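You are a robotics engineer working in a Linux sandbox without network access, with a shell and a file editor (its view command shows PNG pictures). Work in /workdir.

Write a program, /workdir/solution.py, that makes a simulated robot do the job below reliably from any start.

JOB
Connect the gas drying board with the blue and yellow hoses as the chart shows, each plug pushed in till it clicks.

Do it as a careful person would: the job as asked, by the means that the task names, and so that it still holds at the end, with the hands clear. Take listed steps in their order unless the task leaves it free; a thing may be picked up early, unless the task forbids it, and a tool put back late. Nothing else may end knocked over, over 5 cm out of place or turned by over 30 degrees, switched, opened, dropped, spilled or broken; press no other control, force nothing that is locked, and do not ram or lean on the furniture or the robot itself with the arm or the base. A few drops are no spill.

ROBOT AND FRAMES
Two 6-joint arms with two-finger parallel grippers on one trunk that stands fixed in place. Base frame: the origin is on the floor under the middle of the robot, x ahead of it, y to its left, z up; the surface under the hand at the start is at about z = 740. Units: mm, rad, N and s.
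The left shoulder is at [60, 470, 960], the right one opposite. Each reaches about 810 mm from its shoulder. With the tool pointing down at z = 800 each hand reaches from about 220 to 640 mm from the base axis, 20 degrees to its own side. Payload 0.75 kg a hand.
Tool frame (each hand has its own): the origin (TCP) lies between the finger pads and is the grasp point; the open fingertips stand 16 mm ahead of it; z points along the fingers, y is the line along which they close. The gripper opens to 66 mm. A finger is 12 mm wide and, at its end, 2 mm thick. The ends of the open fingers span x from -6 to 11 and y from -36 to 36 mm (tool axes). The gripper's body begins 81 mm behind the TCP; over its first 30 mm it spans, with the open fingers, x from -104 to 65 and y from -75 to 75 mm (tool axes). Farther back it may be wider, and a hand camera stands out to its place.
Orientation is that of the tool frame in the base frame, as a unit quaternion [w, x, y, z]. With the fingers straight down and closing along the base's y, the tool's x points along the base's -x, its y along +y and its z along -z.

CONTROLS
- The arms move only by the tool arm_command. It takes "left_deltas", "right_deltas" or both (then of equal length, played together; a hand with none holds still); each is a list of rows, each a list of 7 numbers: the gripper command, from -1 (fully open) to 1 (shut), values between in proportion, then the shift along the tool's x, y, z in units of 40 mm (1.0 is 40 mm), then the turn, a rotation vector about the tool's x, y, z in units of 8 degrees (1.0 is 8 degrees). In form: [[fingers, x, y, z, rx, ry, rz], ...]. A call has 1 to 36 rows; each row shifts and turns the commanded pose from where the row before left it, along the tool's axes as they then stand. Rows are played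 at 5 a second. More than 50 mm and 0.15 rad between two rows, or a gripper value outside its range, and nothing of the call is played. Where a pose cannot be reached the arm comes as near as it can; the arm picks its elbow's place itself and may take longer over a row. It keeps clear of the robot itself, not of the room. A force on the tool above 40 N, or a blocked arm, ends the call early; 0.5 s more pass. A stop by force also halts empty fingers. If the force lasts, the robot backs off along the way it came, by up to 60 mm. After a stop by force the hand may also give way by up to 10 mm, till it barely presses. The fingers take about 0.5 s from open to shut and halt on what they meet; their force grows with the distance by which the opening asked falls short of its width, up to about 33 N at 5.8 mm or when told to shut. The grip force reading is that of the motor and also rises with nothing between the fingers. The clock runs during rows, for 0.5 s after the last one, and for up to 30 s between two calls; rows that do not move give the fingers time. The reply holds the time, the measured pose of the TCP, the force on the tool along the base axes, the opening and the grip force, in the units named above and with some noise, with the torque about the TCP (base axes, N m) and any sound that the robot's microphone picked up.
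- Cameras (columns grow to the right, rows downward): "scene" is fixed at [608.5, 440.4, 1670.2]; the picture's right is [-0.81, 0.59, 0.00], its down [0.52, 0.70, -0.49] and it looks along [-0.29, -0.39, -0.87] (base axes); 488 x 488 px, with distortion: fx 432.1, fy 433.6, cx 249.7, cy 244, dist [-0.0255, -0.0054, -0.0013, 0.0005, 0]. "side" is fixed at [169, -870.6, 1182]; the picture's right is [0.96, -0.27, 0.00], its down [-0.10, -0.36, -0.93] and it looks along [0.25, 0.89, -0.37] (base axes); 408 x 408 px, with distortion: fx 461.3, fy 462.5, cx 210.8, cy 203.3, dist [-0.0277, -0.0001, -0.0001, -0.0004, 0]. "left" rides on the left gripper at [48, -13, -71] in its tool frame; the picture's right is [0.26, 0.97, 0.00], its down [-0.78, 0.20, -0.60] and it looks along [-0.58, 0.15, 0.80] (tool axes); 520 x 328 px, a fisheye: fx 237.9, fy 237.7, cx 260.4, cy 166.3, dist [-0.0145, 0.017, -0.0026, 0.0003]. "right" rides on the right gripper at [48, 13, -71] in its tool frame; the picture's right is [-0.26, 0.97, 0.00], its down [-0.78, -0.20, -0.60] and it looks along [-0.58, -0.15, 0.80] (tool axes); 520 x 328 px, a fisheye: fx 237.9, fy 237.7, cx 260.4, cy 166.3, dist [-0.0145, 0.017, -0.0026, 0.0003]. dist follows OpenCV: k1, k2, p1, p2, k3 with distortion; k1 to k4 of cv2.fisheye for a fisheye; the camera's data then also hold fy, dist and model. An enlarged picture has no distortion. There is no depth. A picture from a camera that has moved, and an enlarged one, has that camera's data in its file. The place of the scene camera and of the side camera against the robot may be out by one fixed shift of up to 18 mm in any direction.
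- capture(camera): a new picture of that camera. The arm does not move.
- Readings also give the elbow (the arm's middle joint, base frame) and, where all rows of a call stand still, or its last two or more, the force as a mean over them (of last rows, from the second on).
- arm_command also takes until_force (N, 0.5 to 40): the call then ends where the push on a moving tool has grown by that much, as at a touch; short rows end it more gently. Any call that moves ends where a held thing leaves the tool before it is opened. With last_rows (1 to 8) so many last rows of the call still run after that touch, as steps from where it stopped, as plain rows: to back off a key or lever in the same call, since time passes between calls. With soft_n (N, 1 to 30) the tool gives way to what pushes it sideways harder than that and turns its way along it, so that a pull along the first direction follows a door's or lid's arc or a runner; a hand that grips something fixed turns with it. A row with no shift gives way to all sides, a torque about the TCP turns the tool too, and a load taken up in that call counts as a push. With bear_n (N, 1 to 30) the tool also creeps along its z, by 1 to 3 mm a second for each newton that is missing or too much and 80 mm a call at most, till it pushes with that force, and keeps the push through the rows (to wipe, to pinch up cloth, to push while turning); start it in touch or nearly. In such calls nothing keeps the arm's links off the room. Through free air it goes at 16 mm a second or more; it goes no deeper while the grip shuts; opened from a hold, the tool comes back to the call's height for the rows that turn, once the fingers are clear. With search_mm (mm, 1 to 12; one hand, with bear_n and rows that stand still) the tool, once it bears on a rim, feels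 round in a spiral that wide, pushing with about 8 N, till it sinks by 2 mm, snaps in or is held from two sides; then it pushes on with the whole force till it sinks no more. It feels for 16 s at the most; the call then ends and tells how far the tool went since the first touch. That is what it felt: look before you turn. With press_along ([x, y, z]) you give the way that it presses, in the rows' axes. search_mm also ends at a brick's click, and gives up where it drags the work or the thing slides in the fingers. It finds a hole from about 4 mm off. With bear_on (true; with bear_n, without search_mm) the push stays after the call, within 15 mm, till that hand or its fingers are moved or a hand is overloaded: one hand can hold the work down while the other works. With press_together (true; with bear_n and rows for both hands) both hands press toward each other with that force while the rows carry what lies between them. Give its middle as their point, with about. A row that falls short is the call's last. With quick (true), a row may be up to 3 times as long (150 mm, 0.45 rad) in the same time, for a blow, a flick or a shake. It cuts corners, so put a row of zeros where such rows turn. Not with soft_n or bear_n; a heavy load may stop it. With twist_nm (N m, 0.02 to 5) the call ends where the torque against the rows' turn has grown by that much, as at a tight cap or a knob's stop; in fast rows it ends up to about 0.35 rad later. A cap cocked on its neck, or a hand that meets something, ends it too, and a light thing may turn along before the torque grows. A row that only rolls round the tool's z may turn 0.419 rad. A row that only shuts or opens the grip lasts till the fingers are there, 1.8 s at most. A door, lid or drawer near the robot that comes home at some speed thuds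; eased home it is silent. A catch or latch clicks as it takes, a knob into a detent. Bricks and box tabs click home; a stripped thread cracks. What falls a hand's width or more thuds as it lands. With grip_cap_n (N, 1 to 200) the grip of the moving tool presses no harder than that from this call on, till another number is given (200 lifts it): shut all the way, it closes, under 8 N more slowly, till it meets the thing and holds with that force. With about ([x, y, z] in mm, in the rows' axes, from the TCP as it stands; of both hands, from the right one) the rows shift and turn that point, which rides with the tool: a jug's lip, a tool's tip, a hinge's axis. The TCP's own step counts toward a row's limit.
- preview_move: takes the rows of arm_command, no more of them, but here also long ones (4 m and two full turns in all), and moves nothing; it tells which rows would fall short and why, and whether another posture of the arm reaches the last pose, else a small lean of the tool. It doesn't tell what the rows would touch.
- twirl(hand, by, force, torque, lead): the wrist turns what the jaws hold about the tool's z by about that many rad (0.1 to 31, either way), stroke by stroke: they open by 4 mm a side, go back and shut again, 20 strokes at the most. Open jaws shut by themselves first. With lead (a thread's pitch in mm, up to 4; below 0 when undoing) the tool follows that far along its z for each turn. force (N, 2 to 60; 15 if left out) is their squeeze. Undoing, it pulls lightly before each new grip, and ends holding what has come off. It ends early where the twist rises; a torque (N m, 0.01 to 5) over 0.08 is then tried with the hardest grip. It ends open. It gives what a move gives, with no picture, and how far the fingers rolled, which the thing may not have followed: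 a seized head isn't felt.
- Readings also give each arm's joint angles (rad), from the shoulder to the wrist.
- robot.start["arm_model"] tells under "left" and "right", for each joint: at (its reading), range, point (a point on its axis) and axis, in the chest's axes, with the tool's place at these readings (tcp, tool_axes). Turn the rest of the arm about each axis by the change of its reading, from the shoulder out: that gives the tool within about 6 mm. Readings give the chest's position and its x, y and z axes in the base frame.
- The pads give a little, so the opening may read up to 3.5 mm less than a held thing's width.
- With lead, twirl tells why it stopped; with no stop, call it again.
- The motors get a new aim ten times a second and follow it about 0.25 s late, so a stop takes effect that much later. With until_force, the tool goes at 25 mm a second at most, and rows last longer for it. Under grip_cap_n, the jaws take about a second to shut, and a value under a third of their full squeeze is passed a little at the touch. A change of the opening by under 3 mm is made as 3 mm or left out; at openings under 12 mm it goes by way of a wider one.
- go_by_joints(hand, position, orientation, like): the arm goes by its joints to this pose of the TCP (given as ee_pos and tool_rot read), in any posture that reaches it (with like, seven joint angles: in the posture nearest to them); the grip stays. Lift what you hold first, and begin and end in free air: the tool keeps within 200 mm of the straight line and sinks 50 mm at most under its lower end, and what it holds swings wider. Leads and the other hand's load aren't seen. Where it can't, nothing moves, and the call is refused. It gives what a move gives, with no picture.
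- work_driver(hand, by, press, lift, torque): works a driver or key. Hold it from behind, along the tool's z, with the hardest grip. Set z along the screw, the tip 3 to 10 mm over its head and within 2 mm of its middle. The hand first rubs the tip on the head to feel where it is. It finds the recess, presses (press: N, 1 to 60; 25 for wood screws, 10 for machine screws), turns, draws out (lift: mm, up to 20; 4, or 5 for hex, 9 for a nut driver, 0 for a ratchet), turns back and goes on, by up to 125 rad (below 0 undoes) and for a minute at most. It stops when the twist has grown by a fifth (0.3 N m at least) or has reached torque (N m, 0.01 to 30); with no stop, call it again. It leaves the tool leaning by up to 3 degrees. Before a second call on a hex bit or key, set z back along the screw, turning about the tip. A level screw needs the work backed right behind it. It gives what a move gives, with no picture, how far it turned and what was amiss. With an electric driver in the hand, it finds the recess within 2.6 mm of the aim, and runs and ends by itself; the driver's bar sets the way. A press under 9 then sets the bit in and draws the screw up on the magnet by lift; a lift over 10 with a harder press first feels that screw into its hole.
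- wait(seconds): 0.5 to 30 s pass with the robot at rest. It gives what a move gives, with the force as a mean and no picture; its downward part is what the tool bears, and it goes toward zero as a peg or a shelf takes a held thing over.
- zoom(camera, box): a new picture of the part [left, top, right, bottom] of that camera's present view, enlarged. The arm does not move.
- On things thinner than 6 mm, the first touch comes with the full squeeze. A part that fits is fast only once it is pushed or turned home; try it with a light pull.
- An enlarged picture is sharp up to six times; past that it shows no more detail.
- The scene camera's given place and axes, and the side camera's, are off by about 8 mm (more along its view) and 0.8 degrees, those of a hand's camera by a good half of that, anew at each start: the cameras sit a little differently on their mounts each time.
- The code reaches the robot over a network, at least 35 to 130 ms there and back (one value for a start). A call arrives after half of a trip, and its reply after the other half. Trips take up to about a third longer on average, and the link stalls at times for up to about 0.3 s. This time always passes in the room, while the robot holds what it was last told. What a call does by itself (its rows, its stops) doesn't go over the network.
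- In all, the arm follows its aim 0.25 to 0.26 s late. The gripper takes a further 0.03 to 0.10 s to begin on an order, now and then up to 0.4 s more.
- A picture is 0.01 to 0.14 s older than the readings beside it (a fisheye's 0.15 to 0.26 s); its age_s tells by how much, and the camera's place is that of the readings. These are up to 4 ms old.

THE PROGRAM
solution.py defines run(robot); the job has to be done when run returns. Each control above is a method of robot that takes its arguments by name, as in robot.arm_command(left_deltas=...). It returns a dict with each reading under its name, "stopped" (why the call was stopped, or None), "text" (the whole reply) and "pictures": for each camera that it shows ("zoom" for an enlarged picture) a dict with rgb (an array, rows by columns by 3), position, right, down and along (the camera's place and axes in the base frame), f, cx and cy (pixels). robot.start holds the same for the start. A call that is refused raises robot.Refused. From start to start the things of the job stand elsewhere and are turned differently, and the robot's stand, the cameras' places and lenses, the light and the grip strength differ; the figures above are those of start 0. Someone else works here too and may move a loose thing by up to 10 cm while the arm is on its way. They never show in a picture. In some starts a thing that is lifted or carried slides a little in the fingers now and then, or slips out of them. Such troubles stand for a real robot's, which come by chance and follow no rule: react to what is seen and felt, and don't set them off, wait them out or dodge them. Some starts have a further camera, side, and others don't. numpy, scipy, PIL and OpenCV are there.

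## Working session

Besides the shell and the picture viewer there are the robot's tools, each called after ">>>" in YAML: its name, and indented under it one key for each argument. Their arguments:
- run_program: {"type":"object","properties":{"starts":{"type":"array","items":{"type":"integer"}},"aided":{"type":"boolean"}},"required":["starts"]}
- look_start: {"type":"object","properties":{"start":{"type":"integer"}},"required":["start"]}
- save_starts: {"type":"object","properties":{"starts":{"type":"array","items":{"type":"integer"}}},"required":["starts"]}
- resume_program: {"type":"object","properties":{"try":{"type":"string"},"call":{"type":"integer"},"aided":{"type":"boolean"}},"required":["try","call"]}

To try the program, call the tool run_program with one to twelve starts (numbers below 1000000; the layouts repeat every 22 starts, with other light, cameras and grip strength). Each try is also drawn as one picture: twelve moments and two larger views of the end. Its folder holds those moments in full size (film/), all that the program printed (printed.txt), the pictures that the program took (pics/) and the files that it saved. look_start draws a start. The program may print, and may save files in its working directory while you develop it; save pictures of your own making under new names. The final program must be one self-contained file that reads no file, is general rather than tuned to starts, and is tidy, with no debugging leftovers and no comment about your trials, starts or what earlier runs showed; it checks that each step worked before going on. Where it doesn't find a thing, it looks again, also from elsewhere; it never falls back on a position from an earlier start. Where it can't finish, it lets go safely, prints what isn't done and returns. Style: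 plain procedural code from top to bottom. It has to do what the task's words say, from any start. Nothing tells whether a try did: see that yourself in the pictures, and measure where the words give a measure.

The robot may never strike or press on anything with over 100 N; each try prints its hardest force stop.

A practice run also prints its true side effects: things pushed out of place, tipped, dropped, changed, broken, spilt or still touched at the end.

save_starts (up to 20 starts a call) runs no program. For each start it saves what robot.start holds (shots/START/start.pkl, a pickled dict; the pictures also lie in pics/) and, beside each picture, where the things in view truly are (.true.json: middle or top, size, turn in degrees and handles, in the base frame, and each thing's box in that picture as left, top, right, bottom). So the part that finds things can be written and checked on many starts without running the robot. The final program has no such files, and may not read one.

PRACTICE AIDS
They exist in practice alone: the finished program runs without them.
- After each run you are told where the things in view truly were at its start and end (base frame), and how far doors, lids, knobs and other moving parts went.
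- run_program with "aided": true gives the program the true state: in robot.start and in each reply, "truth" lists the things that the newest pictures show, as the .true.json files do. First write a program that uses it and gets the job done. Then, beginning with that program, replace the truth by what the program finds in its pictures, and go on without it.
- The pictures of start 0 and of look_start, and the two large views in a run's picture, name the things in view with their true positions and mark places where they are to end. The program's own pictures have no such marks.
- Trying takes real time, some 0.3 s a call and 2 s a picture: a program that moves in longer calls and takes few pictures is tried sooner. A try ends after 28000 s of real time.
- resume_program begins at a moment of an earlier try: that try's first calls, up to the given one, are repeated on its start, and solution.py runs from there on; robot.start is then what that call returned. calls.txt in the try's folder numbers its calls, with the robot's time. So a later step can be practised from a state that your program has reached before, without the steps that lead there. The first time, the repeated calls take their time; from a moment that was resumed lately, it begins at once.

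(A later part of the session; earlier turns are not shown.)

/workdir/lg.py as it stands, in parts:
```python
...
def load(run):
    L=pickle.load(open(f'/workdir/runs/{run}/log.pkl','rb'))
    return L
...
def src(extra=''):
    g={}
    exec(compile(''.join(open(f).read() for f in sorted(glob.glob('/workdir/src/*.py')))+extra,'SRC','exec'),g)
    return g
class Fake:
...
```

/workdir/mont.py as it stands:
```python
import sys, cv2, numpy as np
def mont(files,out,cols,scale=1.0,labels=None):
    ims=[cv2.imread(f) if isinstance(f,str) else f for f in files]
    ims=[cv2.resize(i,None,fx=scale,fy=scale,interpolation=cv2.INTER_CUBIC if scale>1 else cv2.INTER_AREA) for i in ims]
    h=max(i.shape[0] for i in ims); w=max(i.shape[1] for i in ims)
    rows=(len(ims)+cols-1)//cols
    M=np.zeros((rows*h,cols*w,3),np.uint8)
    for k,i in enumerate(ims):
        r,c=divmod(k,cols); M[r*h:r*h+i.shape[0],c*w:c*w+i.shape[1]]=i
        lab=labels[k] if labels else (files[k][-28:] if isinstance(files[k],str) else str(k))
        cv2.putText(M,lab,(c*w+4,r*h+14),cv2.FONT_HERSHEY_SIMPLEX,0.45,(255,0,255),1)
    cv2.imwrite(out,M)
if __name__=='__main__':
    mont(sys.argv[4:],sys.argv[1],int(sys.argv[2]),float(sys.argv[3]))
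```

```bash
cd /workdir && cat src/70_pick.py src/80_insert.py; echo ------; cat p1.py; echo ------; cat e10.py
```

```text
# ---------------------------------------------------------------- taking plugs

# A held plug points 55 degrees from the fingers toward the camera, which then sees its nose.
GRIP_TILT = 55 * DEG
GRIP_AXIS = -np.array([np.sin(GRIP_TILT), 0, np.cos(GRIP_TILT)])
GRIP = np.array([2.0, 0, 8.5]) - 3 * GRIP_AXIS, frame_along(GRIP_AXIS, [0, 0, -1])


def grasp_pose(middle, axis, across):
    """The tool's pose for holding a plug, with the hand on the side that across points to."""
    return compose((middle, frame_along(axis, across)), invert(GRIP))


def table_grasps(hand, plug):
    """Ways to take a lying plug as (cost, twist, lean), the straightest first."""
    grasps = []
    for twist, lean in itertools.product(np.arange(-30, 31, 5) * DEG, np.arange(-20, 21, 5) * DEG):
        position, frame = table_grasp(plug, twist, lean)
        low, high = posture(hand, position, frame), posture(hand, position + 70 * UP, frame)
        if low is not None and high is not None and room_left(hand, low) > 0:
            grasps.append((np.hypot(twist, 0.8 * lean), twist, lean))
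    return sorted(grasps)


def table_grasp(plug, twist, lean):
    axis = heading(azimuth_of(plug[1][:, 2]) + twist)
    return grasp_pose(plug[0], axis, turn(lean * axis) @ UP)


def see_again(robot, hand, plug, colour, extent):
    """The plug of this colour that lies nearest to where one was seen, or None."""
    view = look_at(robot, hand, plug[0], 0.45)
    found = [pose for pose, _, _ in plugs_on_table(view, colour, plug[0], (extent, extent))]
    return min(found, key=lambda pose: np.linalg.norm(pose[0] - plug[0]), default=None)


def holds_plug(hand):
    return 10.5 < ARM[hand]["width"] < 15.5


def pick_up(robot, hand, plug, colour):
    """Take a plug from the table; tells whether it is in the fingers."""
    set_opening(hand, 32)
    for height, extent in ((65, 30), (22, 12)):
        grasps = table_grasps(hand, plug)
        if not grasps:
            return False
        position, frame = table_grasp(plug, *grasps[0][1:])
        if height > 50:
            go(robot, {hand: inverse(hand, position + height * UP, frame)})
        else:
            line_up(robot, hand, (position + height * UP, frame), -UP)
        plug = see_again(robot, hand, plug, colour, extent)
        if plug is None:
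            return False
    frame = table_grasp(plug, *grasps[0][1:])[1]
    steer(robot, hand, GRIP[0], plug[0] + 10 * UP, frame, -UP, 0.8)
    feel(robot, hand, GRIP[0], -UP, 24, 5)
    grip(robot, hand, 0)
    ARM[hand]["held"] = compose(GRIP, nudge([-2.5, 0, 0, 0, 0, 0]))
    position, frame = pose_now(hand)
    go(robot, {hand: inverse(hand, position + 35 * UP, frame)}, speed=12)
    return see_held(robot, hand)


def held_outline(view, eye):
    """A plug's outline without the flanks that the fingers touch."""
    edges = plug_outline(view, eye)
    return edges[(np.hypot(edges[:, 0], edges[:, 1]) < 6.5) | (np.abs(edges[:, 2] - 1.4) > 10.4)]


def fit_held(view):
    """Find how the plug sits in the fingers; tells whether it was seen there."""
    hand = view["hand"]
    last = compose(invert(true_mount(hand)), ARM[hand]["held"])
    shifts = np.array([(x, y, z) for x in range(-6, 7, 2) for y in (-0.5, 0, 0.5) for z in np.arange(-12, 12.1, 0.4)])
    best = (0, last)
    for lean in np.arange(-30, 31, 6) * DEG:
        pose = last[0], last[1] @ about_y(lean)
        edges = moved(held_outline(view, invert(pose)[0]), pose)
        pixels = project(view, edges[:, None, :3] + shifts @ last[1].T)
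        scores = edge_strength(view, pixels, edge_pixels(view, edges)[1][:, None])[0].mean(axis=0)
        scores *= 1 - 0.3 * abs(lean) - 0.01 * np.linalg.norm(shifts, axis=1)
        if scores.max() > best[0]:
            best = scores.max(), (pose[0] + last[1] @ shifts[scores.argmax()], pose[1])
    x, _, share = fit_outline([view], held_outline, lambda _, x: compose(best[1], nudge(np.r_[x, 0])),
                              np.array([2, 0.6, 2, 0.015, 0.07]), (4, 3, 2.5, 2, 2))
    if share > 0.35:
        ARM[hand]["held"] = compose(true_mount(hand), best[1], nudge(np.r_[x, 0]))
    note("held", hand, share, best[0], *in_grip(hand))
    return share > 0.35


def in_grip(hand):
    """The held plug's shift and turn from where it is best held."""
    shift, spin = compose(invert(GRIP), ARM[hand]["held"])
    return shift, rotvec_of(spin)


def see_held(robot, hand):
    return holds_plug(hand) and fit_held(look_at(robot, hand, apply(pose_now(hand), GRIP[0]), 0.45))


def hanging_plug(view, colour, around, extent):
    """The pose of the plug that hangs within the extent of a place, with its x axis toward the camera, or None."""
    back = heading(azimuth_of(camera_of(view)[0] - around))
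    aside, distance = np.cross(UP, back), np.linalg.norm(camera_of(view)[0] - around)
    line = np.arange(-extent, extent + 1, 1.5)
    depths = np.linspace(-extent, extent, 2 * int(np.ceil(extent / distance / 0.1)) + 1)
    middles = around + np.array(list(itertools.product(depths, line, line))) @ np.array([back, aside, UP])
    axes = np.array([turn(lean * DEG * back) @ UP for lean in range(-40, 41, 8)])
    for middle, axis, score in plug_guesses(view, colour, middles, axes, 0.7)[:3]:
        scale = view["focal"][0] / np.linalg.norm(middle - camera_of(view)[0])
        plug, share = fit_plug([view], (middle, frame_along(axis, back)), (0.1 * distance, 3, 3, 0.15, 0.15),
                               np.geomspace(max(2.5 * scale, 2.5), 2, 5))
        note("hanging", score, share, plug[0], plug[1][:, 2])
        if share > 0.4:
            return plug
    return None


def hanging_grasp(plug, azimuth):
    """The tool's pose for taking a hanging plug; the fingers put right what it leans to their sides."""
    lean = np.clip(plug[1][:, 2] @ heading(azimuth), -0.35, 0.35)
    return grasp_pose(plug[0], UP + lean * heading(azimuth), -heading(azimuth))


def easy_azimuth(hand, place, wanted):
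    """The azimuth nearest to the wanted one from which the hand comes easily to an upright plug."""
    def cost(azimuth):
        ends = [posture(hand, *upright(GRIP, place + TIP - back * heading(azimuth), azimuth)) for back in (0, 70)]
        return np.inf if any(q is None for q in ends) else abs(azimuth - wanted) + 4 * max(0.65 - min(q[4] for q in ends), 0)

    return min(np.arange(-90, 91, 5) * DEG, key=cost)


def find_hanging(robot, hand, place, colour, azimuth):
    """Look for a plug that hangs near a place, from a little higher and then from elsewhere."""
    set_opening(hand, FULL_OPENING)
    for back, aside, higher in ((110, 0, 30), (130, 45, 50), (130, -45, 20)):
        tip = place + TIP - back * heading(azimuth) + aside * heading(azimuth + np.pi / 2) + higher * UP
        q = inverse(hand, *upright(GRIP, tip, azimuth))
        if q is not None:
            go(robot, {hand: q})
            plug = hanging_plug(look_at(robot, hand, place, 0.55), colour, place, 75)
            if plug is not None:
                return plug
    return None


def close_in(robot, hand, plug, colour, azimuth):
    """Come up to a hanging plug and measure it from near; gives its pose, or None."""
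    set_opening(hand, 36)
    for back, extent in ((50, 22), (20, 12)):
        position, frame = hanging_grasp(plug, azimuth)
        line_up(robot, hand, (position - back * heading(azimuth), frame), heading(azimuth))
        plug = hanging_plug(look_at(robot, hand, plug[0], 0.45), colour, plug[0], extent)
        if plug is None:
            break
    return plug


def catch(robot, hand, place, colour):
    """Take the plug that hangs near this place; tells whether it is in the fingers."""
    azimuth = easy_azimuth(hand, place, -SIDE[hand] * 30 * DEG)
    plug = find_hanging(robot, hand, place, colour, azimuth)
    plug = plug and close_in(robot, hand, plug, colour, azimuth)
    if plug is None:
        return False
    steer(robot, hand, GRIP[0], plug[0], hanging_grasp(plug, azimuth)[1], heading(azimuth), 1.2)
    grip(robot, hand, 0)
    ARM[hand]["held"] = GRIP
    return see_held(robot, hand)


# ---------------------------------------------------------------- plugging in


def socket_place(socket):
    return apply(WORLD["board"], SOCKETS[socket])


def upright(held, tip, azimuth):
    """The tool's pose that has a held plug upright with its tip at this place."""
    return compose((tip - TIP, frame_along(UP, -heading(azimuth))), invert(held))


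def socket_approaches(hand, socket, held=GRIP):
    """Azimuths from which this hand can fill a socket as (cost, azimuth), the easiest first."""
    ways = []
    for slant in np.arange(-60, 61, 5) * DEG:
        azimuth = WORLD["place"][2] + slant
        low, high = [posture(hand, *upright(held, socket_place(socket) + z * UP, azimuth)) for z in (-14, 60)]
        if low is not None and high is not None and room_left(hand, low) > 0:
            bend, wrist = low[2] - ARM[hand]["crank"], min(low[4], high[4])
            cost = slant ** 2 + 2 * ramp(-bend, -1.0, -0.45) + ramp(-wrist, -0.6, -0.3) + ramp(-room_left(hand, low), -8, 0)
            ways.append((cost, azimuth))
    return sorted(ways)


def held_tip(hand):
    return apply(ARM[hand]["held"], TIP)


def sight_socket(robot, hand, socket):
    """Look at the held plug and the socket together; gives the socket's place as this arm has it, or None."""
    view = look_at(robot, hand, apply(pose_now(hand), held_tip(hand)), 0.6)
    board = sight_board(view)
    if not holds_plug(hand) or not fit_held(view):
        return None
    place = socket_place(socket) if board is None else apply(compose(camera_of(view), board), SOCKETS[socket])
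    note("socket", socket, board is not None, place - socket_place(socket), "tip", apply(pose_now(hand), held_tip(hand)) - place)
    return place


STIFFNESS = np.array([70, 160, 240, 45, 60, 8]) * 1000.0


def command(robot, hand, angles, rest=3):
    """Take the command straight to these joint readings, wherever the arm itself gets."""
    count = int(np.abs(angles - ARM[hand]["command"]).max() / 0.012) + 1
    return play(robot, {hand: np.linspace(ARM[hand]["command"], angles, count + 1)[1:]}, rest)


def bear(robot, hand, force):
    """Bend the soft joints so that the held plug pushes with this force."""
    torques = jacobian(hand, apply(pose_now(hand), held_tip(hand)))[:3].T @ force
    return command(robot, hand, ARM[hand]["read"] + torques / STIFFNESS)


def press_home(robot, hand, place):
    """Push the held plug straight down, harder and harder while it is in the hole; tells whether it clicked."""
    aside, clicked = np.zeros(3), False
    for force in (6, 9, 14, 19, 23, 27, 30, 33, 36):
        reply = bear(robot, hand, aside - force * UP)
        aside += 0.5 * ARM[hand]["force"] * [1, 1, 0]
        clicked = "snap" in str(reply.get("heard"))
        tip = apply(pose_now(hand), held_tip(hand)) - place
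        note("push", force, ARM[hand]["force"], tip, reply.get("heard"), reply["stopped"])
        if clicked or reply["stopped"] or (force > 6 and tip[2] > -3.5):
            break
    command(robot, hand, ARM[hand]["read"])
    return clicked


def plug_in(robot, hand, socket, azimuth):
    """Bring the held plug down into a socket from above it; tells whether it clicked."""
    line_up(robot, hand, upright(ARM[hand]["held"], socket_place(socket) + 13 * UP, azimuth), -UP)
    for height in (8, 3):
        place = sight_socket(robot, hand, socket)
        if place is None:
            return False
        frame = upright(ARM[hand]["held"], place, azimuth)[1]
        note("steer", steer(robot, hand, held_tip(hand), place + height * UP, frame, -UP, 0.6))
    touched = feel(robot, hand, held_tip(hand), -UP, 12, 7)
    note("felt", touched, apply(pose_now(hand), held_tip(hand)) - place, ARM[hand]["force"])
    clicked = press_home(robot, hand, place)
    sight_socket(robot, hand, socket)
    return clicked


def let_go(robot, hand):
    """Open the fingers and draw them back and up."""
    grip(robot, hand, 27)
    position, frame = pose_now(hand)
    back = position - 45 * frame[:, 2]
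    go(robot, {hand: inverse(hand, back, frame)}, {hand: inverse(hand, np.r_[back[:2], TABLE_Z + 230], frame)}, speed=20)


------
STIFFNESS = np.array([70, 240, 240, 60, 60, 9]) * 1000.0
_ph=press_home
def press_home(robot, hand, place):
    if robot.n<RESUME[1]: return _ph(robot,hand,place)
    start, tool0 = ARM[hand]["command"], pose_now(hand)
    tip0 = apply(tool0, held_tip(hand))
    slopes = jacobian(hand, tip0)
    sink = np.linalg.solve(slopes, [0, 0, -1, 0, 0, 0])
    push, clicked, tip = np.zeros(3), False, tip0
    for force in (6, 11, 16, 21, 25, 29, 32, 35, 37):
        felt = ARM[hand]["force"]
        push += np.r_[0.5 * (felt - np.clip(felt, -2, 2))[:2], -np.clip(force - felt[2], 0, 7)]
        reply = command(robot, hand, start + sink * (tip0 - tip)[2] + slopes[:3].T @ push / STIFFNESS)
        clicked = "snap" in str(reply.get("heard"))
        tip = apply(pose_now(hand), held_tip(hand))
        note("push", force, push, ARM[hand]["force"], tip - place, rotvec_of(pose_now(hand)[1]@tool0[1].T)/DEG, reply.get("heard"), bool(reply["stopped"]))
        if clicked or reply["stopped"]:
            break
    raise SystemExit
------
def snap(robot,cams=('scene','side')):
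    for c in cams:
        if c in robot.start['pictures']: robot.capture(camera=c)
JOB=[("left","blue","SILICA OUT","SIEVE IN"),("right","yellow","CELL","CARBON OUT"),("right","blue","SIEVE OUT","FILTER IN"),("left","blue","SILICA IN","METER OUT"),("left","yellow","AIR B","CARBON IN"),("right","blue","OVEN","FILTER OUT"),("left","blue","AIR A","METER IN")]
def run(robot):
    read_arms(robot)
    WORLD.update(sightings=[], plugged=[])
    find_board(robot)
    for h in HANDS: calibrate_arm(robot,h)
    for h,c,near,far in JOB:
        near,far=[('OUTLET '+n if n in('CELL','OVEN') else n) for n in (near,far)]
        o=OTHER[h]; s=SIDE[h]; note('=====',h,c,near,far)
        go(robot,{o:parked(o)})
        v=look_over_hoses(robot,h); P=[p[0] for p in plugs_on_table(v,c,WORLD['board'][0]+[60,s*340,0],(280,150))]
        plug=min((p for p in P if table_grasps(h,p)),key=lambda p:table_grasps(h,p)[0][0]+abs(p[0][0]-450)/1000)
        if not pick_up(robot,h,plug,c): print('pick failed'); return
        p,f=pose_now(h); b=WORLD['board'][0]
        hoist=inverse(h,np.array([np.clip(p[0],380,450),p[1],1170]),f)
        D=np.array([np.clip(b[0]-20,340,400),b[1]*0.5+s*20,1200]); az=easy_azimuth(h,D,-s*45*DEG)
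        go(robot,{h:inverse(h,p+100*UP,f)},{h:hoist},{h:inverse(h,*upright(ARM[h]['held'],D+TIP,az))},speed=22)
        if not catch(robot,o,D-255*UP+25*heading(az),c): snap(robot); print('catch failed'); return
        a1=socket_approaches(o,far,ARM[o]['held'])[0][1]; S=socket_place(far)
        W=S+[-30,s*140,170]; azw=easy_azimuth(h,W,-s*45*DEG)
        over=np.r_[S[:2],TABLE_Z+185]
        go(robot,{o:inverse(o,*upright(ARM[o]['held'],over,a1)),h:inverse(h,*upright(ARM[h]['held'],over+[-30,s*140,130],azw))},
           {o:inverse(o,*upright(ARM[o]['held'],S+40*UP,a1)),h:inverse(h,*upright(ARM[h]['held'],W+TIP,azw))},speed=22)
        if not any(plug_in(robot,o,far,a1) for _ in range(3)): snap(robot); print('plug failed'); return
        WORLD['plugged'].append(far); let_go(robot,o); go(robot,{o:parked(o)})
        see_held(robot,h)
        a2=socket_approaches(h,near,ARM[h]['held'])[0][1]; S=socket_place(near)
        go(robot,{h:inverse(h,*upright(ARM[h]['held'],np.r_[S[:2],TABLE_Z+185],a2))},{h:inverse(h,*upright(ARM[h]['held'],S+40*UP,a2))},speed=22)
        if not any(plug_in(robot,h,near,a2) for _ in range(3)): snap(robot); print('plug failed'); return
        WORLD['plugged'].append(near); let_go(robot,h); go(robot,{h:parked(h)}); snap(robot)
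```

View /workdir/start0/pics/000_scene.png

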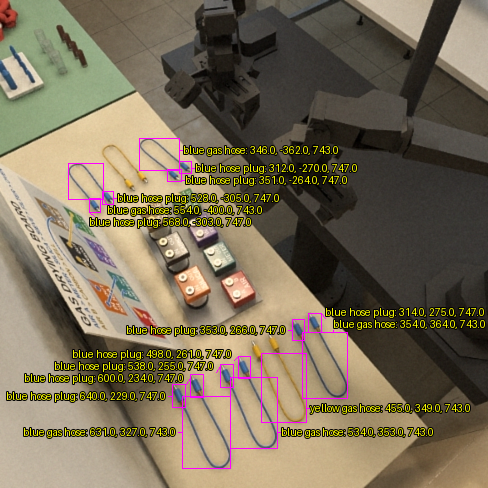

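```bash
cd /workdir && cat lg.py rp.py pics.py calls.py t14.py; ls runs | tail -12; python - <<'E'
import pickle,numpy as np
exec(open('lg.py').read())
E
```

```text
import pickle, cv2, numpy as np, glob
def load(run):
    L=pickle.load(open(f'/workdir/runs/{run}/log.pkl','rb'))
    return L
def dec(reply):
    r=dict(reply); r['pictures']={c:dict(p,rgb=cv2.imdecode(np.frombuffer(p['rgb'],np.uint8),1)) for c,p in reply.get('pictures',{}).items()}
    return r
def src(extra=''):
    g={}
    exec(compile(''.join(open(f).read() for f in sorted(glob.glob('/workdir/src/*.py')))+extra,'SRC','exec'),g)
    return g
class Fake:
    def __init__(s,start): s.start=start
def views(G,run,keep=None):
    """replay readings; yields (index, name, kwargs, view)"""
    L=load(run); G['read_arms'](Fake(dec(L[0][2]))); out=[]
    for i,(n,k,r) in enumerate(L):
        if isinstance(r,tuple): continue
        G['take_readings'](r)
        if n in('capture','zoom') and k['camera'] in('left','right') and (keep is None or i in keep):
            p=list(dec(r)['pictures'].values())[0]
            v=G['make_view'](k['camera'],p); v['i']=i; v['width']=G['ARM'][k['camera']]['width']; out.append(v)
    return out
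def draw(G,view,edges=None,scale=2,col=(0,255,0),im=None,gamma=1):
    if im is None:
        im=(255*(view['rgb']/255)**gamma).astype(np.uint8)[:,:,::-1]
        im=cv2.resize(im,None,fx=scale,fy=scale,interpolation=cv2.INTER_CUBIC)
    if edges is not None and len(edges):
        px=G['project'](view,edges[:,:3])
        for p,z in zip((px+0.5)*scale-0.5,edges[:,2]):
            if z>10 and abs(p).max()<1e4: cv2.circle(im,(int(p[0]*16),int(p[1]*16)),14,col,-1,cv2.LINE_AA,4)
    return im
class End(Exception): pass
class Replay:
    class Refused(Exception): pass
    def __init__(s,run,upto=None): s.L=load(run); s.start=dec(s.L[0][2]); s.i=0; s.upto=upto or len(s.L)-1
    def __getattr__(s,n):
        def f(**k):
            if s.i>=s.upto: raise End('end of log')
            s.i+=1; m,kk,r=s.L[s.i]
            if m!=n: raise End(f'call {s.i}: log has {m}, program asks {n}')
            if isinstance(r,tuple): raise s.Refused(r[1])
            return dec(r)
        return f
"""replay a run through a program; hook(G) may patch; returns G"""
import lg, numpy as np
np.set_printoptions(precision=2,suppress=True,linewidth=200)
def replay(run,prog=None,upto=None,hook=None):
    if prog is None:
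        G={}; s=open(f'/workdir/runs/{run}/solution.py').read(); s=s[:s.index('# ---- dev only')]; exec(compile(s,'SOL','exec'),G)
    else: G=lg.src(open(prog).read()+open('/workdir/dbg0.py').read() if prog else open('/workdir/dbg0.py').read())
    R=lg.Replay(run,upto); G['R']=R
    class N:
        n=property(lambda s:R.i)
    G['WORLD']['rec']=N()
    if hook: hook(G)
    try: G['run'](R)
    except lg.End as e: print(e)
    return G
"""pics.py out cols scale run:call run:call ... (call numbers)"""
import sys,lg,cv2,numpy as np
from mont import mont
ims=[];lab=[];C={}
for a in sys.argv[4:]:
    run,calls=a.split(':')
    L=C.setdefault(run,None) or lg.load(run); C[run]=L
    for c in calls.split(','):
        c=int(c)
        while not (isinstance(L[c][2],dict) and L[c][2]['pictures']): c+=1
        rgb=list(lg.dec(L[c][2])['pictures'].values())[0]['rgb']
        ims.append((255*(rgb[:,:,::-1]/255.)**0.75).astype(np.uint8)); lab.append(f'{run[4:]}:{c}')
mont(ims,sys.argv[1],int(sys.argv[2]),float(sys.argv[3]),lab)
import sys,lg,numpy as np
np.set_printoptions(suppress=True,linewidth=200,precision=2)
L=lg.load(sys.argv[1]); a,b=int(sys.argv[2]),int(sys.argv[3])
for i in range(a,min(b+1,len(L))):
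    n,k,r=L[i]
    if isinstance(r,tuple): print(i,n,r); continue
    if n!='arm_command': print(i,n,k); continue
    h='left' if 'left_deltas' in k else 'right'
    extra=[l for l in r['text'].split('\n') if not l.startswith(('left_','right_','chest','time','left joints','right joints'))]
    print(i,r['time'],h[0],len(k[h+'_deltas']),{x:y for x,y in k.items() if 'deltas' not in x and x!='press_along'},r[h+'_ee_pos'],r[h+'_wrist_force'],r[h+'_width'],[e[:200] for e in extra])
import lg, numpy as np, pickle
np.set_printoptions(precision=2,suppress=True,linewidth=200)
G=lg.src(); globals().update({k:v for k,v in G.items() if not k.startswith('__')})
B=pickle.load(open('v/boards.pkl','rb'))
print(' '*20,'  '.join(f'{n[:3]+n[-3:]:>8}' for n in SOCKETS))
for s in (0,7,9,12,15,17,19,21):
    st=pickle.load(open(f'shots/{s}/start.pkl','rb')); read_arms(lg.Fake(st))
    WORLD.update(place=B[s],board=board_at(B[s]))
    for h in HANDS:
        row=[]
        for n in SOCKETS:
            WORLD['plugged']=[m for m in SOCKETS if m!=n]
            w=socket_approaches(h,n); row.append(f'{w[0][0]:4.1f}/{(w[0][1]-B[s][2])/DEG:3.0f}' if w else '       -')
        print(f'{s:2} {h[0]} {B[s][0]:4.0f}{B[s][1]:5.0f}{B[s][2]:6.2f}','  '.join(row))
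print(ARM['left'])
016_start9
017_start0
017_start12
018_start0
019_start0
020_start0
021_start0
021_start12
021_start18
022_start18
023_start18
024_start12
```

```bash
cd /workdir && cat runs/021_start12/notes.txt | head -90; python -c "
import pickle,numpy as np
b=pickle.load(open('v/boards.pkl','rb')); print(b)"
```

```text
28 ===== left blue SILICA OUT SIEVE IN
41 held left 0.88 0.61 [-1.71 -0.03  0.14] [-0.01 -0.   -0.  ]
45 hanging 1.29 0.61 [449.08  -3.83 958.9 ] [0.04 0.05 1.  ]
47 hanging 1.3 0.79 [446.24  -5.37 957.94] [0.03 0.05 1.  ]
49 hanging 1.31 0.82 [445.88  -5.79 957.96] [0.02 0.04 1.  ]
53 held right 0.74 0.46 [-1.44 -0.21  1.19] [ 0.02 -0.03  0.  ]
56 held right 0.75 0.57 [-1.51 -0.2   1.3 ] [ 0.02 -0.02  0.  ]
56 socket SIEVE IN True [-0.11  0.34  0.02] tip [ 2.6  -0.2  18.02]
59 steer 1.08
60 held right 0.79 0.58 [-1.36 -0.19  1.42] [ 0.02 -0.    0.  ]
60 socket SIEVE IN True [-0.04  0.3  -0.07] tip [-0.89  0.31  6.91]
63 steer 0.16
64 felt True [ 0.53 -1.28 -3.1 ] [ 1.  -0.3  0. ]
65 push 6 [-1.8  -3.83  6.93] [ 0.36 -0.76 -2.93] None None
66 push 9 [ 1.77 -0.83  8.77] [ 0.08 -1.08 -6.18] None None
67 push 14 [ 2.24  1.99 17.2 ] [ 0.13 -1.15 -7.38] None None
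68 push 19 [ 1.32  0.69 22.12] [  0.24  -1.7  -12.18] snap None
70 held right 0.52 0.43 [-3.58  0.14  1.53] [0.02 0.   0.  ]
70 socket SIEVE IN True [-0.16  0.25  0.01] tip [  2.1   -1.06 -12.62]
74 held left 0.78 0.63 [-1.3   0.    0.19] [-0.  0. -0.]
77 held left 0.78 0.59 [-1.58  0.09  0.08] [-0.01 -0.    0.  ]
77 socket SILICA OUT True [-0.07  0.38  0.42] tip [ 2.36 -0.16 21.39]
80 steer 0.97
81 held left 0.82 0.6 [-1.4   0.14  0.09] [-0.01 -0.   -0.  ]
81 socket SILICA OUT True [0.03 0.16 0.25] tip [-0.61  1.    5.92]
84 steer 0.5
85 felt True [ 0.83  0.83 -3.77] [-1.1  0.4  0.3]
86 push 6 [-1.79 -0.27  9.4 ] [ 0.84  1.28 -5.31] None None
87 push 9 [-1.47  1.51 12.87] [ 0.33  0.44 -8.33] None None
88 push 14 [-6.95  9.19 23.02] [  1.12   1.32 -10.52] None None
89 push 19 [ 2.4  -2.4  29.04] [  0.97   1.65 -14.26] snap None
91 held left 0.58 0.44 [-3.22  0.03  0.22] [-0.01 -0.01  0.  ]
91 socket SILICA OUT True [-0.1   0.27  0.15] tip [  2.37   0.62 -14.07]
96 ===== right yellow OUTLET CELL CARBON OUT
109 held right 0.82 0.54 [-2.62 -0.28 -0.13] [-0.   -0.06 -0.  ]
113 hanging 1.19 0.67 [ 458.38  -39.31 1006.66] [-0.03 -0.03  1.  ]
115 hanging 1.31 0.73 [ 451.18  -36.43 1005.55] [-0.07 -0.03  1.  ]
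117 hanging 1.3 0.81 [ 451.01  -36.28 1005.28] [-0.07 -0.03  1.  ]
124 held left 0.81 0.65 [ 0.65  0.2  -0.03] [-0.01 -0.    0.  ]
127 held left 0.74 0.6 [ 0.32  0.25 -0.12] [-0.01 -0.    0.  ]
127 socket CARBON OUT True [-0.1   0.48  0.03] tip [ 5.24 -2.17 19.33]
130 steer 0.65
131 held left 0.75 0.58 [ 0.38  0.32 -0.06] [-0.01  0.   -0.  ]
131 socket CARBON OUT True [-0.05  0.17 -0.06] tip [-0.61  0.3   5.71]
134 steer 1.12
135 felt True [ 1.04  0.27 -3.59] [ 1.9 -2.5  1. ]
136 push 6 [-12.49  16.4   11.15] [ 1.12  0.2  -6.93] None None
137 push 9 [-4.04  2.43 18.56] [ 0.62 -0.23 -9.  ] None None
138 push 14 [-5.06  4.96 29.27] [  1.13   0.53 -10.15] None None
139 push 19 [-4.44  8.63 35.45] [  1.54   1.51 -12.  ] None None
140 push 23 [ 2.9 -5.4 -0.7] [  0.91   1.19 -12.5 ] None stopped in row 3 (left hand): the force on the tool passed its limit at 40 N (the readings are from after the stop); the commanded pose is now the measured one
142 held left 0.52 0.42 [-1.47 -0.05  0.26] [-0.01  0.   -0.  ]
142 socket CARBON OUT True [0.06 0.07 0.01] tip [  2.81   0.83 -11.99]
144 held left 0.58 0.44 [-1.11  0.06 -0.06] [ 0.   -0.01 -0.  ]
144 socket CARBON OUT True [-0.13  0.28  0.2 ] tip [  0.98   1.08 -12.62]
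144 steer 1.46
145 held left 0.58 0.46 [-1.4   0.09 -0.03] [ 0.01 -0.01  0.  ]
145 socket CARBON OUT True [-0.1   0.24  0.2 ] tip [  1.12   0.82 -12.63]
145 steer 1.39
146 felt True [  1.24   0.47 -12.63] [-4.   6.3  0.6]
147 push 6 [ 0.46 -0.31  9.38] [  0.92   0.5  -12.99] None None
148 push 9 [-1.18  3.11 12.65] [  0.97   0.18 -12.09] None None
149 push 14 [ 0.13  1.33 19.44] [  1.89   0.99 -11.82] None None
150 push 19 [-1.09  4.09 27.13] [  1.23   0.37 -13.47] snap None
152 held left 0.58 0.45 [-2.63 -0.06 -0.02] [ 0.01 -0.02  0.  ]
152 socket CARBON OUT True [-0.05 -0.14  0.13] tip [  1.65   0.09 -14.2 ]
156 held right 0.68 0.53 [-2.32 -0.33 -0.11] [-0.   -0.05 -0.  ]
159 held right 0.77 0.61 [-2.44 -0.29 -0.14] [-0.   -0.05 -0.  ]
159 socket OUTLET CELL True [-0.15  0.21 -0.2 ] tip [-0.42  1.82 14.08]
164 steer 2.39
165 held right 0.74 0.62 [-2.54 -0.33 -0.14] [ 0.   -0.06 -0.  ]
165 socket OUTLET CELL True [-0.55  0.55 -0.12] tip [ 2.03 -2.48  6.98]
170 steer 1.52
171 felt True [ 1.15 -1.06 -2.62] [-0.6  0.4 -1.9]
172 push 6 [-2.28 -3.38  7.77] [ 0.48 -1.15 -5.46] None None
173 push 9 [-2.49 -3.04 15.25] [ 1.15 -1.66 -6.82] None None
174 push 14 [-4.91 -4.54 27.44] [ 0.89 -1.2  -7.37] None None
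175 push 19 [ 0.81 -1.   29.99] [  0.06  -2.52 -12.2 ] snap None
177 held right 0.59 0.47 [-2.32 -0.33  0.32] [-0.01  0.02  0.  ]
177 socket OUTLET CELL True [ 0.07  0.03 -0.33] tip [  1.11  -1.15 -11.39]
182 ===== right blue SIEVE OUT FILTER IN
195 held right 0.86 0.57 [-2.58 -0.44  0.11] [ 0.   -0.04 -0.  ]
199 hanging 1.3 0.62 [456.63 -21.6  955.9 ] [ 0.07 -0.04  1.  ]
201 hanging 1.31 0.78 [453.25 -20.9  956.09] [ 0.03 -0.04  1.  ]
203 hanging 1.31 0.74 [452.72 -20.81 956.09] [ 0.03 -0.04  1.  ]
208 held left 0.76 0.52 [ 0.6   0.25 -0.49] [-0.02 -0.01 -0.  ]
211 held left 0.8 0.65 [ 0.44  0.39 -0.55] [-0.02 -0.01 -0.  ]
211 socket FILTER IN True [-0.27  0.12  0.24] tip [ 3.16  3.24 15.61]
215 steer 1.85
216 held left 0.83 0.67 [ 0.38  0.38 -0.6 ] [-0.02 -0.01  0.  ]
{0: array([ 4.16500000e+02, -2.55000000e+01, -5.23598776e-02]), 1: array([ 4.4650000e+02,  6.0000000e+00, -1.3962634e-01]), 2: array([ 4.36000000e+02,  3.00000000e+01, -1.74532925e-02]), 3: array([439. , -22.5,   0. ]), 4: array([ 3.9400000e+02, -4.5000000e+00,  3.4906585e-02]), 5: array([4.61500000e+02, 3.15000000e+01, 6.98131701e-02]), 6: array([ 4.16500000e+02,  4.20000000e+01, -1.74532925e-02]), 7: array([ 3.89500000e+02,  1.48500000e+02, -6.98131701e-02]), 8: array([ 4.04500000e+02,  1.08000000e+02, -5.23598776e-02]), 9: array([3.5350000e+02, 1.0500000e+01, 3.4906585e-02]), 10: array([ 3.64000000e+02, -6.00000000e+00,  1.74532925e-02]), 11: array([449.5,   6. ,   0. ]), 12: array([428.5, -27. ,   0. ]), 13: array([4.03000000e+02, 1.29000000e+02, 6.98131701e-02]), 14: array([ 4.24000000e+02, -2.10000000e+01, -1.22173048e-01]), 15: array([ 4.73500000e+02, -1.35000000e+01,  1.22173048e-01]), 16: array([ 3.80500000e+02, -3.00000000e+00,  6.98131701e-02]), 17: array([ 4.34500000e+02,  7.95000000e+01, -3.14159265e-01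]), 18: array([ 3.58000000e+02, -1.05000000e+01,  1.22173048e-01]), 19: array([4.6300000e+02, 9.3000000e+01, 2.0943951e-01]), 20: array([4.06000000e+02, 3.45000000e+01, 1.74532925e-01]), 21: array([4.36000000e+02, 1.42500000e+02, 1.04719755e-01])}
```

```bash
cd /workdir && python t14.py 2>&1 | cut -c1-200 | head -24; cat e12.py | head -40; grep -l go_by_joints *.py; python - <<'E'
import lg,numpy as np,pickle
G=lg.src(); st=pickle.load(open('shots/0/start.pkl','rb')); G['read_arms'](lg.Fake(st))
a=G['ARM']['left']; print({k:a[k] for k in ('shoulder','upper','fore','tool','crank','limits')})
L=lg.load('021_start12'); print(L[56-1][2]['text']); print(L[68][2]['text']); print(L[68][2].keys())
E
```

```text
                       AIRR A    AIRR B    MET IN    METOUT    FIL IN    FILOUT    OUTVEN    OUTELL    SIL IN    SILOUT    CAR IN    CAROUT    SIE IN    SIEOUT
 0 l  416  -26 -0.05  0.0/  0   0.0/  0   0.0/  0   0.0/  0   0.0/-10   0.4/-15   1.5/-25         -   0.0/  0   0.0/  0   0.0/-10   0.5/-15   1.8/-25         -
 0 r  416  -26 -0.05  2.1/ 25   0.5/ 25   0.0/ 10   0.0/  0   0.0/  0   0.0/  0   0.0/  0   0.0/  0   2.2/ 25   0.7/ 25   0.0/  5   0.0/  0   0.0/  0   0.0/  0
 7 l  390  148 -0.07  0.0/  5   0.0/  0   0.0/  0   0.0/  0   0.0/  0   0.0/  0   0.0/  0   0.0/  0   0.0/ 10   0.0/  5   0.0/  0   0.0/  0   0.0/  0   0.0/  0
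 7 r  390  148 -0.07        -         -         -         -   1.6/ 25   0.2/ 20   0.0/  5   0.0/  0         -         -         -   2.3/ 35   0.8/ 15   0.1/ 15
 9 l  354   10  0.03  0.0/  0   0.0/  0   0.0/  0   0.0/  0   0.0/  0   0.0/ -5   0.3/-25   1.8/-25   0.0/  0   0.0/  0   0.0/  0   0.0/  0   0.2/-25   1.6/-20
 9 r  354   10  0.03  2.1/ 30   0.5/ 25   0.0/ 10   0.0/  0   0.0/  0   0.0/  0   0.0/  0   0.0/  0   2.0/ 25   0.5/ 25   0.0/  5   0.0/  0   0.0/  0   0.0/  0
12 l  428  -27  0.00  0.0/  0   0.0/  0   0.0/  0   0.0/  0   0.1/-15   0.8/-20   2.2/-30         -   0.0/  0   0.0/  0   0.1/-15   0.8/-15   2.8/-35         -
12 r  428  -27  0.00  1.9/ 25   0.4/ 25   0.0/  5   0.0/  0   0.0/  0   0.0/  0   0.0/  0   0.0/  0   2.2/ 25   0.8/ 20   0.0/  5   0.0/  0   0.0/  0   0.0/  0
15 l  474  -14  0.12  0.0/  0   0.0/  0   0.0/  0   0.0/ -5   0.3/-20   1.6/-25         -         -   0.0/  0   0.0/  0   0.3/-20   1.5/-20         -         -
15 r  474  -14  0.12  2.4/ 25   0.9/ 20   0.0/ 10   0.0/  0   0.0/  0   0.0/  0   0.0/  0   0.0/ -5         -   2.0/ 25   0.6/ 10   0.1/  5   0.0/ -5   0.0/ -5
17 l  434   80 -0.31  0.3/ 15   0.1/ 15   0.0/ 10   0.0/  5   0.0/  5   0.0/  0   0.0/  0   0.0/  0   0.4/ 15   0.1/ 15   0.0/ 10   0.0/ 10   0.0/  0   0.2/ -5
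17 r  434   80 -0.31        -         -         -         -   1.1/ 25   0.1/ 20   0.0/  0   0.0/  0         -         -         -   0.8/ 30   0.2/ 15   0.0/  5
19 l  463   93  0.21  0.0/  0   0.0/  0   0.0/  0   0.0/  0   0.0/  0   0.0/ -5   0.3/-20   1.6/-25   0.0/  0   0.0/  0   0.0/  0   0.0/  0   0.3/-20   1.6/-20
19 r  463   93  0.21        -         -   3.2/ 30   1.2/ 15   0.2/ 10   0.0/  0   0.0/  0   0.0/ -5         -         -         -   3.3/ 35   1.1/  5   0.6/  5
21 l  436  142  0.10  0.0/  0   0.0/  0   0.0/  0   0.0/  0   0.0/  0   0.0/  0   0.0/  0   0.0/ -5   0.0/  0   0.0/  0   0.0/  0   0.0/  0   0.0/  0   0.0/-10
21 r  436  142  0.10        -         -         -         -   1.3/ 20   0.3/ 15   0.0/  0   0.0/  0         -         -         -         -   1.4/ 15   0.7/ 15
{'shoulder': array([ 60., 470., 960.]), 'sense': np.float64(-1.0), 'upper': np.float64(305.8148949936873), 'crank': np.float64(0.19591713440482858), 'fore': np.float64(299.9631644052316), 'tool': np.f
       [-1.82,  1.22],
       [ 0.03,  3.11],
       [-3.05,  3.05],
       [-1.83,  2.2 ],
       [-3.05,  3.05]]), 'errors': array([0., 0., 0., 0., 0., 0., 0., 0., 0., 0., 0., 0., 0., 0., 0., 0., 0.]), 'command': array([ 0.16, -0.14,  1.79, -0.  ,  1.51,  0.16]), 'grip': -1.0, 'mount': (ar
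       [ 0.97,  0.21,  0.15],
def resync(robot,h,q):
    p,f=forward(h,q); w=Rotation.from_matrix(f).as_quat()
    r=take_readings(robot.go_by_joints(hand=h,position=p.tolist(),orientation=[w[3],*w[:3]],like=np.insert(q,2,0).tolist())); ARM[h]['command']=q
    note('gbj',r['time'],(q-ARM[h]['read'])*1000,[l for l in r['text'].split('\n') if not l.startswith(('left_','right_','chest','time'))])
def run(robot):
    read_arms(robot); h='left'
    q=inverse(h,np.array([400,100,1000.]),tool_frame(0,GRIP_TILT)); q0=ARM[h]['command']
    r=go(robot,{h:q}); note(r['time'],(q-ARM[h]['read'])*1000)
    note(robot.preview_move(left_deltas=[[-1,0,0,0,0,0,0]])['text'])
    resync(robot,h,q); resync(robot,h,q+0.02)
    for j in range(6):
        for d in (0.08,-0.08):
            r=command(robot,h,q+d*np.eye(6)[j],rest=1); e=(ARM[h]['command']-ARM[h]['read'])*1000
            r=play(robot,{h:[ARM[h]['command']]},rest=4)
            note(j,d,e,(ARM[h]['command']-ARM[h]['read'])*1000,ARM[h]['force'])
        command(robot,h,q)
    resync(robot,h,q0)
e12.py
{'shoulder': array([ 60., 470., 960.]), 'upper': np.float64(305.8258491363999), 'fore': np.float64(299.9192224583146), 'tool': np.float64(199.71812636813917), 'crank': np.float64(0.19621469094253272), 'limits': array([[-3.05433,  3.05433],
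       [-1.81514,  1.22173],
       [ 0.03491,  3.10669],
       [-3.05433,  3.05433],
       [-1.8326 ,  2.19911],
       [-3.05433,  3.05433]])}
time: 100.4
left_ee_pos: [489.7, 27.9, 1023.4]
left_tool_rot: [0.447, 0.129, 0.882, -0.074]
left_wrist_force: [0.5, -2.0, 3.1]
left_ft_torque: [0.1, 0.16, 0.15]
left_width: 12.3
left_gripper_force: 32.6
left_joint angles: [0.958, 0.459, 0.0, 1.318, -0.833, 0.721, 1.129]
left_elbow: [167.1, 316.9, 1202.0]
right_ee_pos: [524.1, -133.2, 895.5]
right_tool_rot: [0.477, 0.041, 0.878, -0.012]
right_wrist_force: [1.5, 0.4, 3.9]
right_ft_torque: [-0.07, -0.01, -0.26]
right_width: 12.3
right_gripper_force: 32.5
right_joint angles: [0.866, 0.579, 0.0, 1.611, -1.346, 0.766, 1.92]
right_elbow: [198.9, -306.9, 1178.0]
right joints allow a turn about the tool's z of: [1.047, -4.887]
chest position: [-0.1, 0.1, 960.0]
chest axes: [[1.0, 0.0, 0.0], [0.0, 1.0, 0.0], [0.0, 0.0, 1.0]]
time: 117.6
left_ee_pos: [489.4, 28.5, 1021.4]
left_tool_rot: [0.445, 0.129, 0.883, -0.072]
left_wrist_force: [-3.1, 3.9, -0.4]
left_mean force: [-2.6, 3.73, -1.62]
left_ft_torque: [-0.1, -0.12, -0.14]
left_width: 12.3
left_gripper_force: 33.3
left_joint angles: [0.958, 0.461, 0.0, 1.318, -0.829, 0.724, 1.124]
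left_elbow: [167.1, 316.9, 1202.0]
right_ee_pos: [523.4, -133.3, 866.2]
right_tool_rot: [0.455, 0.04, 0.89, -0.01]
right_wrist_force: [0.4, 0.3, 23.1]
right_mean force: [1.32, 0.69, 22.12]
right_ft_torque: [-0.05, -0.43, -0.15]
right_width: 12.3
right_gripper_force: 33.2
right_joint angles: [0.855, 0.627, 0.0, 1.609, -1.328, 0.73, 1.93]
right_elbow: [206.9, -300.9, 1168.1]
right joints allow a turn about the tool's z of: [1.047, -4.887]
chest position: [-0.3, 0.3, 960.0]
chest axes: [[1.0, 0.0, 0.0002], [0.0, 1.0, -0.0002], [-0.0002, 0.0002, 1.0]]
heard: snap
dict_keys(['stopped', 'text', 'time', 'left_ee_pos', 'left_tool_rot', 'left_wrist_force', 'left_mean force', 'left_ft_torque', 'left_width', 'left_gripper_force', 'left_joint angles', 'left_elbow', 'right_ee_pos', 'right_tool_rot', 'right_wrist_force', 'right_mean force', 'right_ft_torque', 'right_width', 'right_gripper_force', 'right_joint angles', 'right_elbow', "right joints allow a turn about the tool's z of", 'chest position', 'chest axes', 'heard', 'pictures'])
```

```bash
cd /workdir && for r in 018_start0 019_start0 020_start0 022_start18 023_start18 024_start12; do echo == $r; tail -22 runs/$r/notes.txt | cut -c1-220; done | tail -75
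```

```text
82 held left 0.78 0.6 [-1.89 -0.13  1.34] [0.   0.01 0.  ]
82 socket SILICA OUT True [-0.31  0.11  1.01] tip [0.79 0.18 4.19]
87 steer 0.96
88 held left 0.77 0.62 [-1.84 -0.16  1.33] [0.   0.01 0.  ]
88 socket SILICA OUT True [-0.21  0.16  0.84] tip [-0.95  0.33 -0.43]
89 felt True [-0.02 -0.34 -3.65] [-0.1  0.8  0.1]
90 push 6 [0. 0. 0.] [-0.03  1.77  5.47] [-0.66 -0.33 -0.4 ] None None [ 1.   22.12 14.93 -8.41 -3.36 17.32]
91 push 10 [-0.02  0.88  0.  ] [ 3.13 -1.84  9.58] [-0.17 -0.5  -2.35] None None [-1.47 32.41 28.87 -8.29 -1.45 25.85]
92 push 14 [ 1.55 -0.04  0.  ] [-1.35  2.99 16.23] [-0.3  -0.23 -5.15] None None [-5.96 45.   31.64 -2.83 -6.75 37.13]
93 push 18 [0.88 1.46 0.  ] [-3.4   5.01 23.66] [-0.27 -0.29 -5.13] None None [-12.36  66.01  36.65  16.28  -4.74  18.49]
94 push 22 [-0.82  3.96  0.  ] [-1.52  4.93 27.13] [-1.25  0.33 -9.5 ] snap None [-18.05  77.17  44.62  28.96   3.75   3.85]
== 022_start18
1 3.0 [-0.08  2.86 12.28 -6.98 -9.51 11.61]
2 every row is in reach
3 gbj 3.9 [-0.08 -4.14  0.28 -1.98 -4.51 -2.39] []
4 gbj 4.7 [ 4.92 -3.14  1.28 -5.98  7.49  5.61] []
6 0 0.08 [  4.92 -22.14 -20.72  -6.98   2.49   3.61] [  4.92 -22.14 -20.72  -6.98   2.49   3.61] [ 0.59 -1.66 -5.7 ]
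8 0 -0.08 [ -1.08 -23.14 -11.72  -8.98   1.49   6.61] [ -1.08 -23.14  -9.72  -8.98   1.49   6.61] [ 0.3  -1.15 -4.44]
11 1 0.08 [-1.08 -3.14 -8.72 -6.98  1.49  3.61] [-1.08 -3.14 -8.72 -6.98  1.49  3.61] [-3.6   7.65  0.95]
13 1 -0.08 [ -1.08 -35.14  -1.72 -10.98  -5.51   8.61] [ -1.08 -34.14  -1.72 -10.98  -7.51   8.61] [ 2.36 -2.93 -5.58]
16 2 0.08 [ -1.08 -11.14  12.28  -3.98  -2.51   1.61] [ -1.08 -13.14  12.28  -3.98  -2.51   1.61] [ 0.43 -0.49  2.63]
18 2 -0.08 [ -1.08 -13.14  -0.72 -11.98  -4.51   6.61] [ -1.08 -15.14   0.28 -11.98  -4.51   6.61] [-3.89  8.76 -1.11]
21 3 0.08 [ -1.08 -15.14   2.28  -5.98  -0.51   3.61] [ -1.08 -15.14   2.28  -5.98  -0.51   3.61] [ 1.74 -2.04  0.56]
23 3 -0.08 [ -0.08 -15.14   0.28 -13.98   1.49   4.61] [ -0.08 -15.14   0.28 -13.98   1.49   4.61] [-0.86 -0.41  0.27]
26 4 0.08 [ -0.08 -15.14   0.28  -6.98   6.49   3.61] [ -0.08 -15.14   0.28  -6.98   4.49   3.61] [ 0.48 -0.03  0.02]
28 4 -0.08 [ -0.08 -15.14   0.28  -6.98  -5.51   3.61] [ -0.08 -15.14   0.28  -6.98  -5.51   3.61] [-1.04  1.08  1.25]
31 5 0.08 [ -0.08 -17.14   2.28 -10.98   1.49   9.61] [ -0.08 -17.14   2.28 -10.98   1.49   9.61] [-1.52  4.02  0.24]
33 5 -0.08 [ -0.08 -17.14   2.28  -8.98   1.49   1.61] [  1.92 -17.14   2.28  -8.98   1.49   3.61] [-0.37  0.3  -0.29]
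35 gbj 76.1 [ -3.75 -26.4  -16.88   4.44   4.49  -3.24] []
== 023_start18
193 held left 0.81 0.67 [0.25 0.46 0.1 ] [-0.03 -0.02 -0.  ]
193 socket FILTER IN True [-0.3 -0.1  0.6] tip [ 7.31 -1.48 11.58]
194 steer 4.98
195 held left 0.73 0.63 [0.42 0.41 0.13] [-0.03 -0.02 -0.  ]
195 socket FILTER IN True [-0.3  -0.32  0.63] tip [ 3.53 -3.26  6.05]
196 steer 3.21
197 felt True [ 1.45 -3.85 -0.32] [-0.7  3.   0.1]
198 push 6 [-5.73 14.67 13.32] [ 3.46 -5.79 -0.33] None None
199 push 9 [-1.46  1.57 17.33] [ 2.93 -6.19 -0.08] None None
201 held left 0.78 0.66 [0.45 0.43 0.2 ] [-0.02 -0.01 -0.  ]
201 socket FILTER IN True [-0.39 -0.37  0.4 ] tip [ 6.33 -9.09  3.68]
203 held left 0.81 0.67 [0.36 0.46 0.2 ] [-0.02 -0.02 -0.  ]
203 socket FILTER IN True [-0.17 -0.02  0.61] tip [ 5.32  0.15 14.58]
206 steer 2.57
207 held left 0.75 0.62 [0.4  0.43 0.21] [-0.01 -0.02 -0.  ]
207 socket FILTER IN True [-0.17 -0.38  0.23] tip [-0.37 -2.21  3.88]
208 steer 1.71
209 felt True [-0.17  0.03 -4.32] [ 0.  -0.1  0.5]
210 push 6 [ 0.   0.  -5.5] [-1.35  4.37  6.24] [ 0.52  0.04 -3.26] [-0.24  0.17  0.24] None False
211 push 11 [  0.     1.18 -10.26] [-0.3   0.82  9.01] [ 0.15  0.61 -5.13] [0.02 0.27 0.09] None False
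212 push 16 [  0.     1.18 -17.25] [ 1.06 -2.64 15.53] [-0.3   0.48 -8.17] [-0.36  0.6   0.19] None False
213 push 21 [  0.     0.86 -22.72] [ 2.69 -4.37 20.94] [ -0.09   0.31 -12.62] [-0.8   0.81  0.1 ] snap False
== 024_start12
287 push 6 [-3.06 -9.6   8.43] [ 0.26 -0.02 -3.09] None None
288 push 9 [ 1.49  0.11 10.63] [-0.15 -0.01 -4.76] None None
289 push 14 [-0.65 -3.02 18.74] [-0.44 -1.   -6.69] None None
290 push 19 [ 1.41  0.88 25.8 ] [-0.8  -1.61 -7.65] None None
291 push 23 [-0.56 -2.43 33.  ] [-1.31 -1.46 -7.43] None None
292 push 27 [ 0.85 -1.61 31.82] [ -4.55  -1.68 -14.88] snap None
294 held right 0.55 0.37 [-1.06  0.49  5.74] [0.   0.21 0.  ]
294 socket METER OUT True [0.23 0.51 0.31] tip [  0.68  -2.82 -12.46]
298 held left 0.77 0.6 [-1.15  0.28 -0.38] [-0.01 -0.03 -0.  ]
301 held left 0.83 0.63 [-1.31  0.29 -0.44] [-0.01 -0.03 -0.  ]
301 socket SILICA IN True [ 0.23  0.02 -0.34] tip [ 1.15 -2.82 14.4 ]
304 steer 0.49
305 held left 0.84 0.66 [-1.37  0.29 -0.47] [-0.01 -0.04 -0.  ]
305 socket SILICA IN True [0.22 0.13 0.11] tip [-0.52  0.03  6.75]
308 steer 1.21
309 felt True [-0.34  0.21 -4.57] [-1.8  3.2  0.1]
310 push 6 [ 0.   0.6 -5.9] [ 1.58 -3.1   6.44] [ 0.19  0.69 -5.11] [-0.34  0.02  0.16] None False
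311 push 11 [  0.     0.05 -10.46] [ 1.82 -1.87  9.23] [-0.41  0.59 -7.96] [-0.75  0.25  0.43] None False
312 push 16 [  0.     0.05 -17.23] [ 0.26  2.51 16.8 ] [-0.07  0.91 -8.71] [-0.75  0.33  0.25] None False
313 push 21 [  0.     0.3  -21.43] [ 2.32 -2.85 22.23] [ -0.18   0.45 -10.06] [-0.68  0.29 -0.04] None False
314 push 25 [  0.16  -0.12 -24.2 ] [ 0.11  2.46 25.53] [ -0.18   0.4  -10.06] [-0.77  0.29  0.03] None False
315 push 29 [  0.16   0.11 -27.67] [ 2.71 -0.8  25.91] [ -0.21   0.89 -13.97] [-1.04  0.79  0.14] snap False
```

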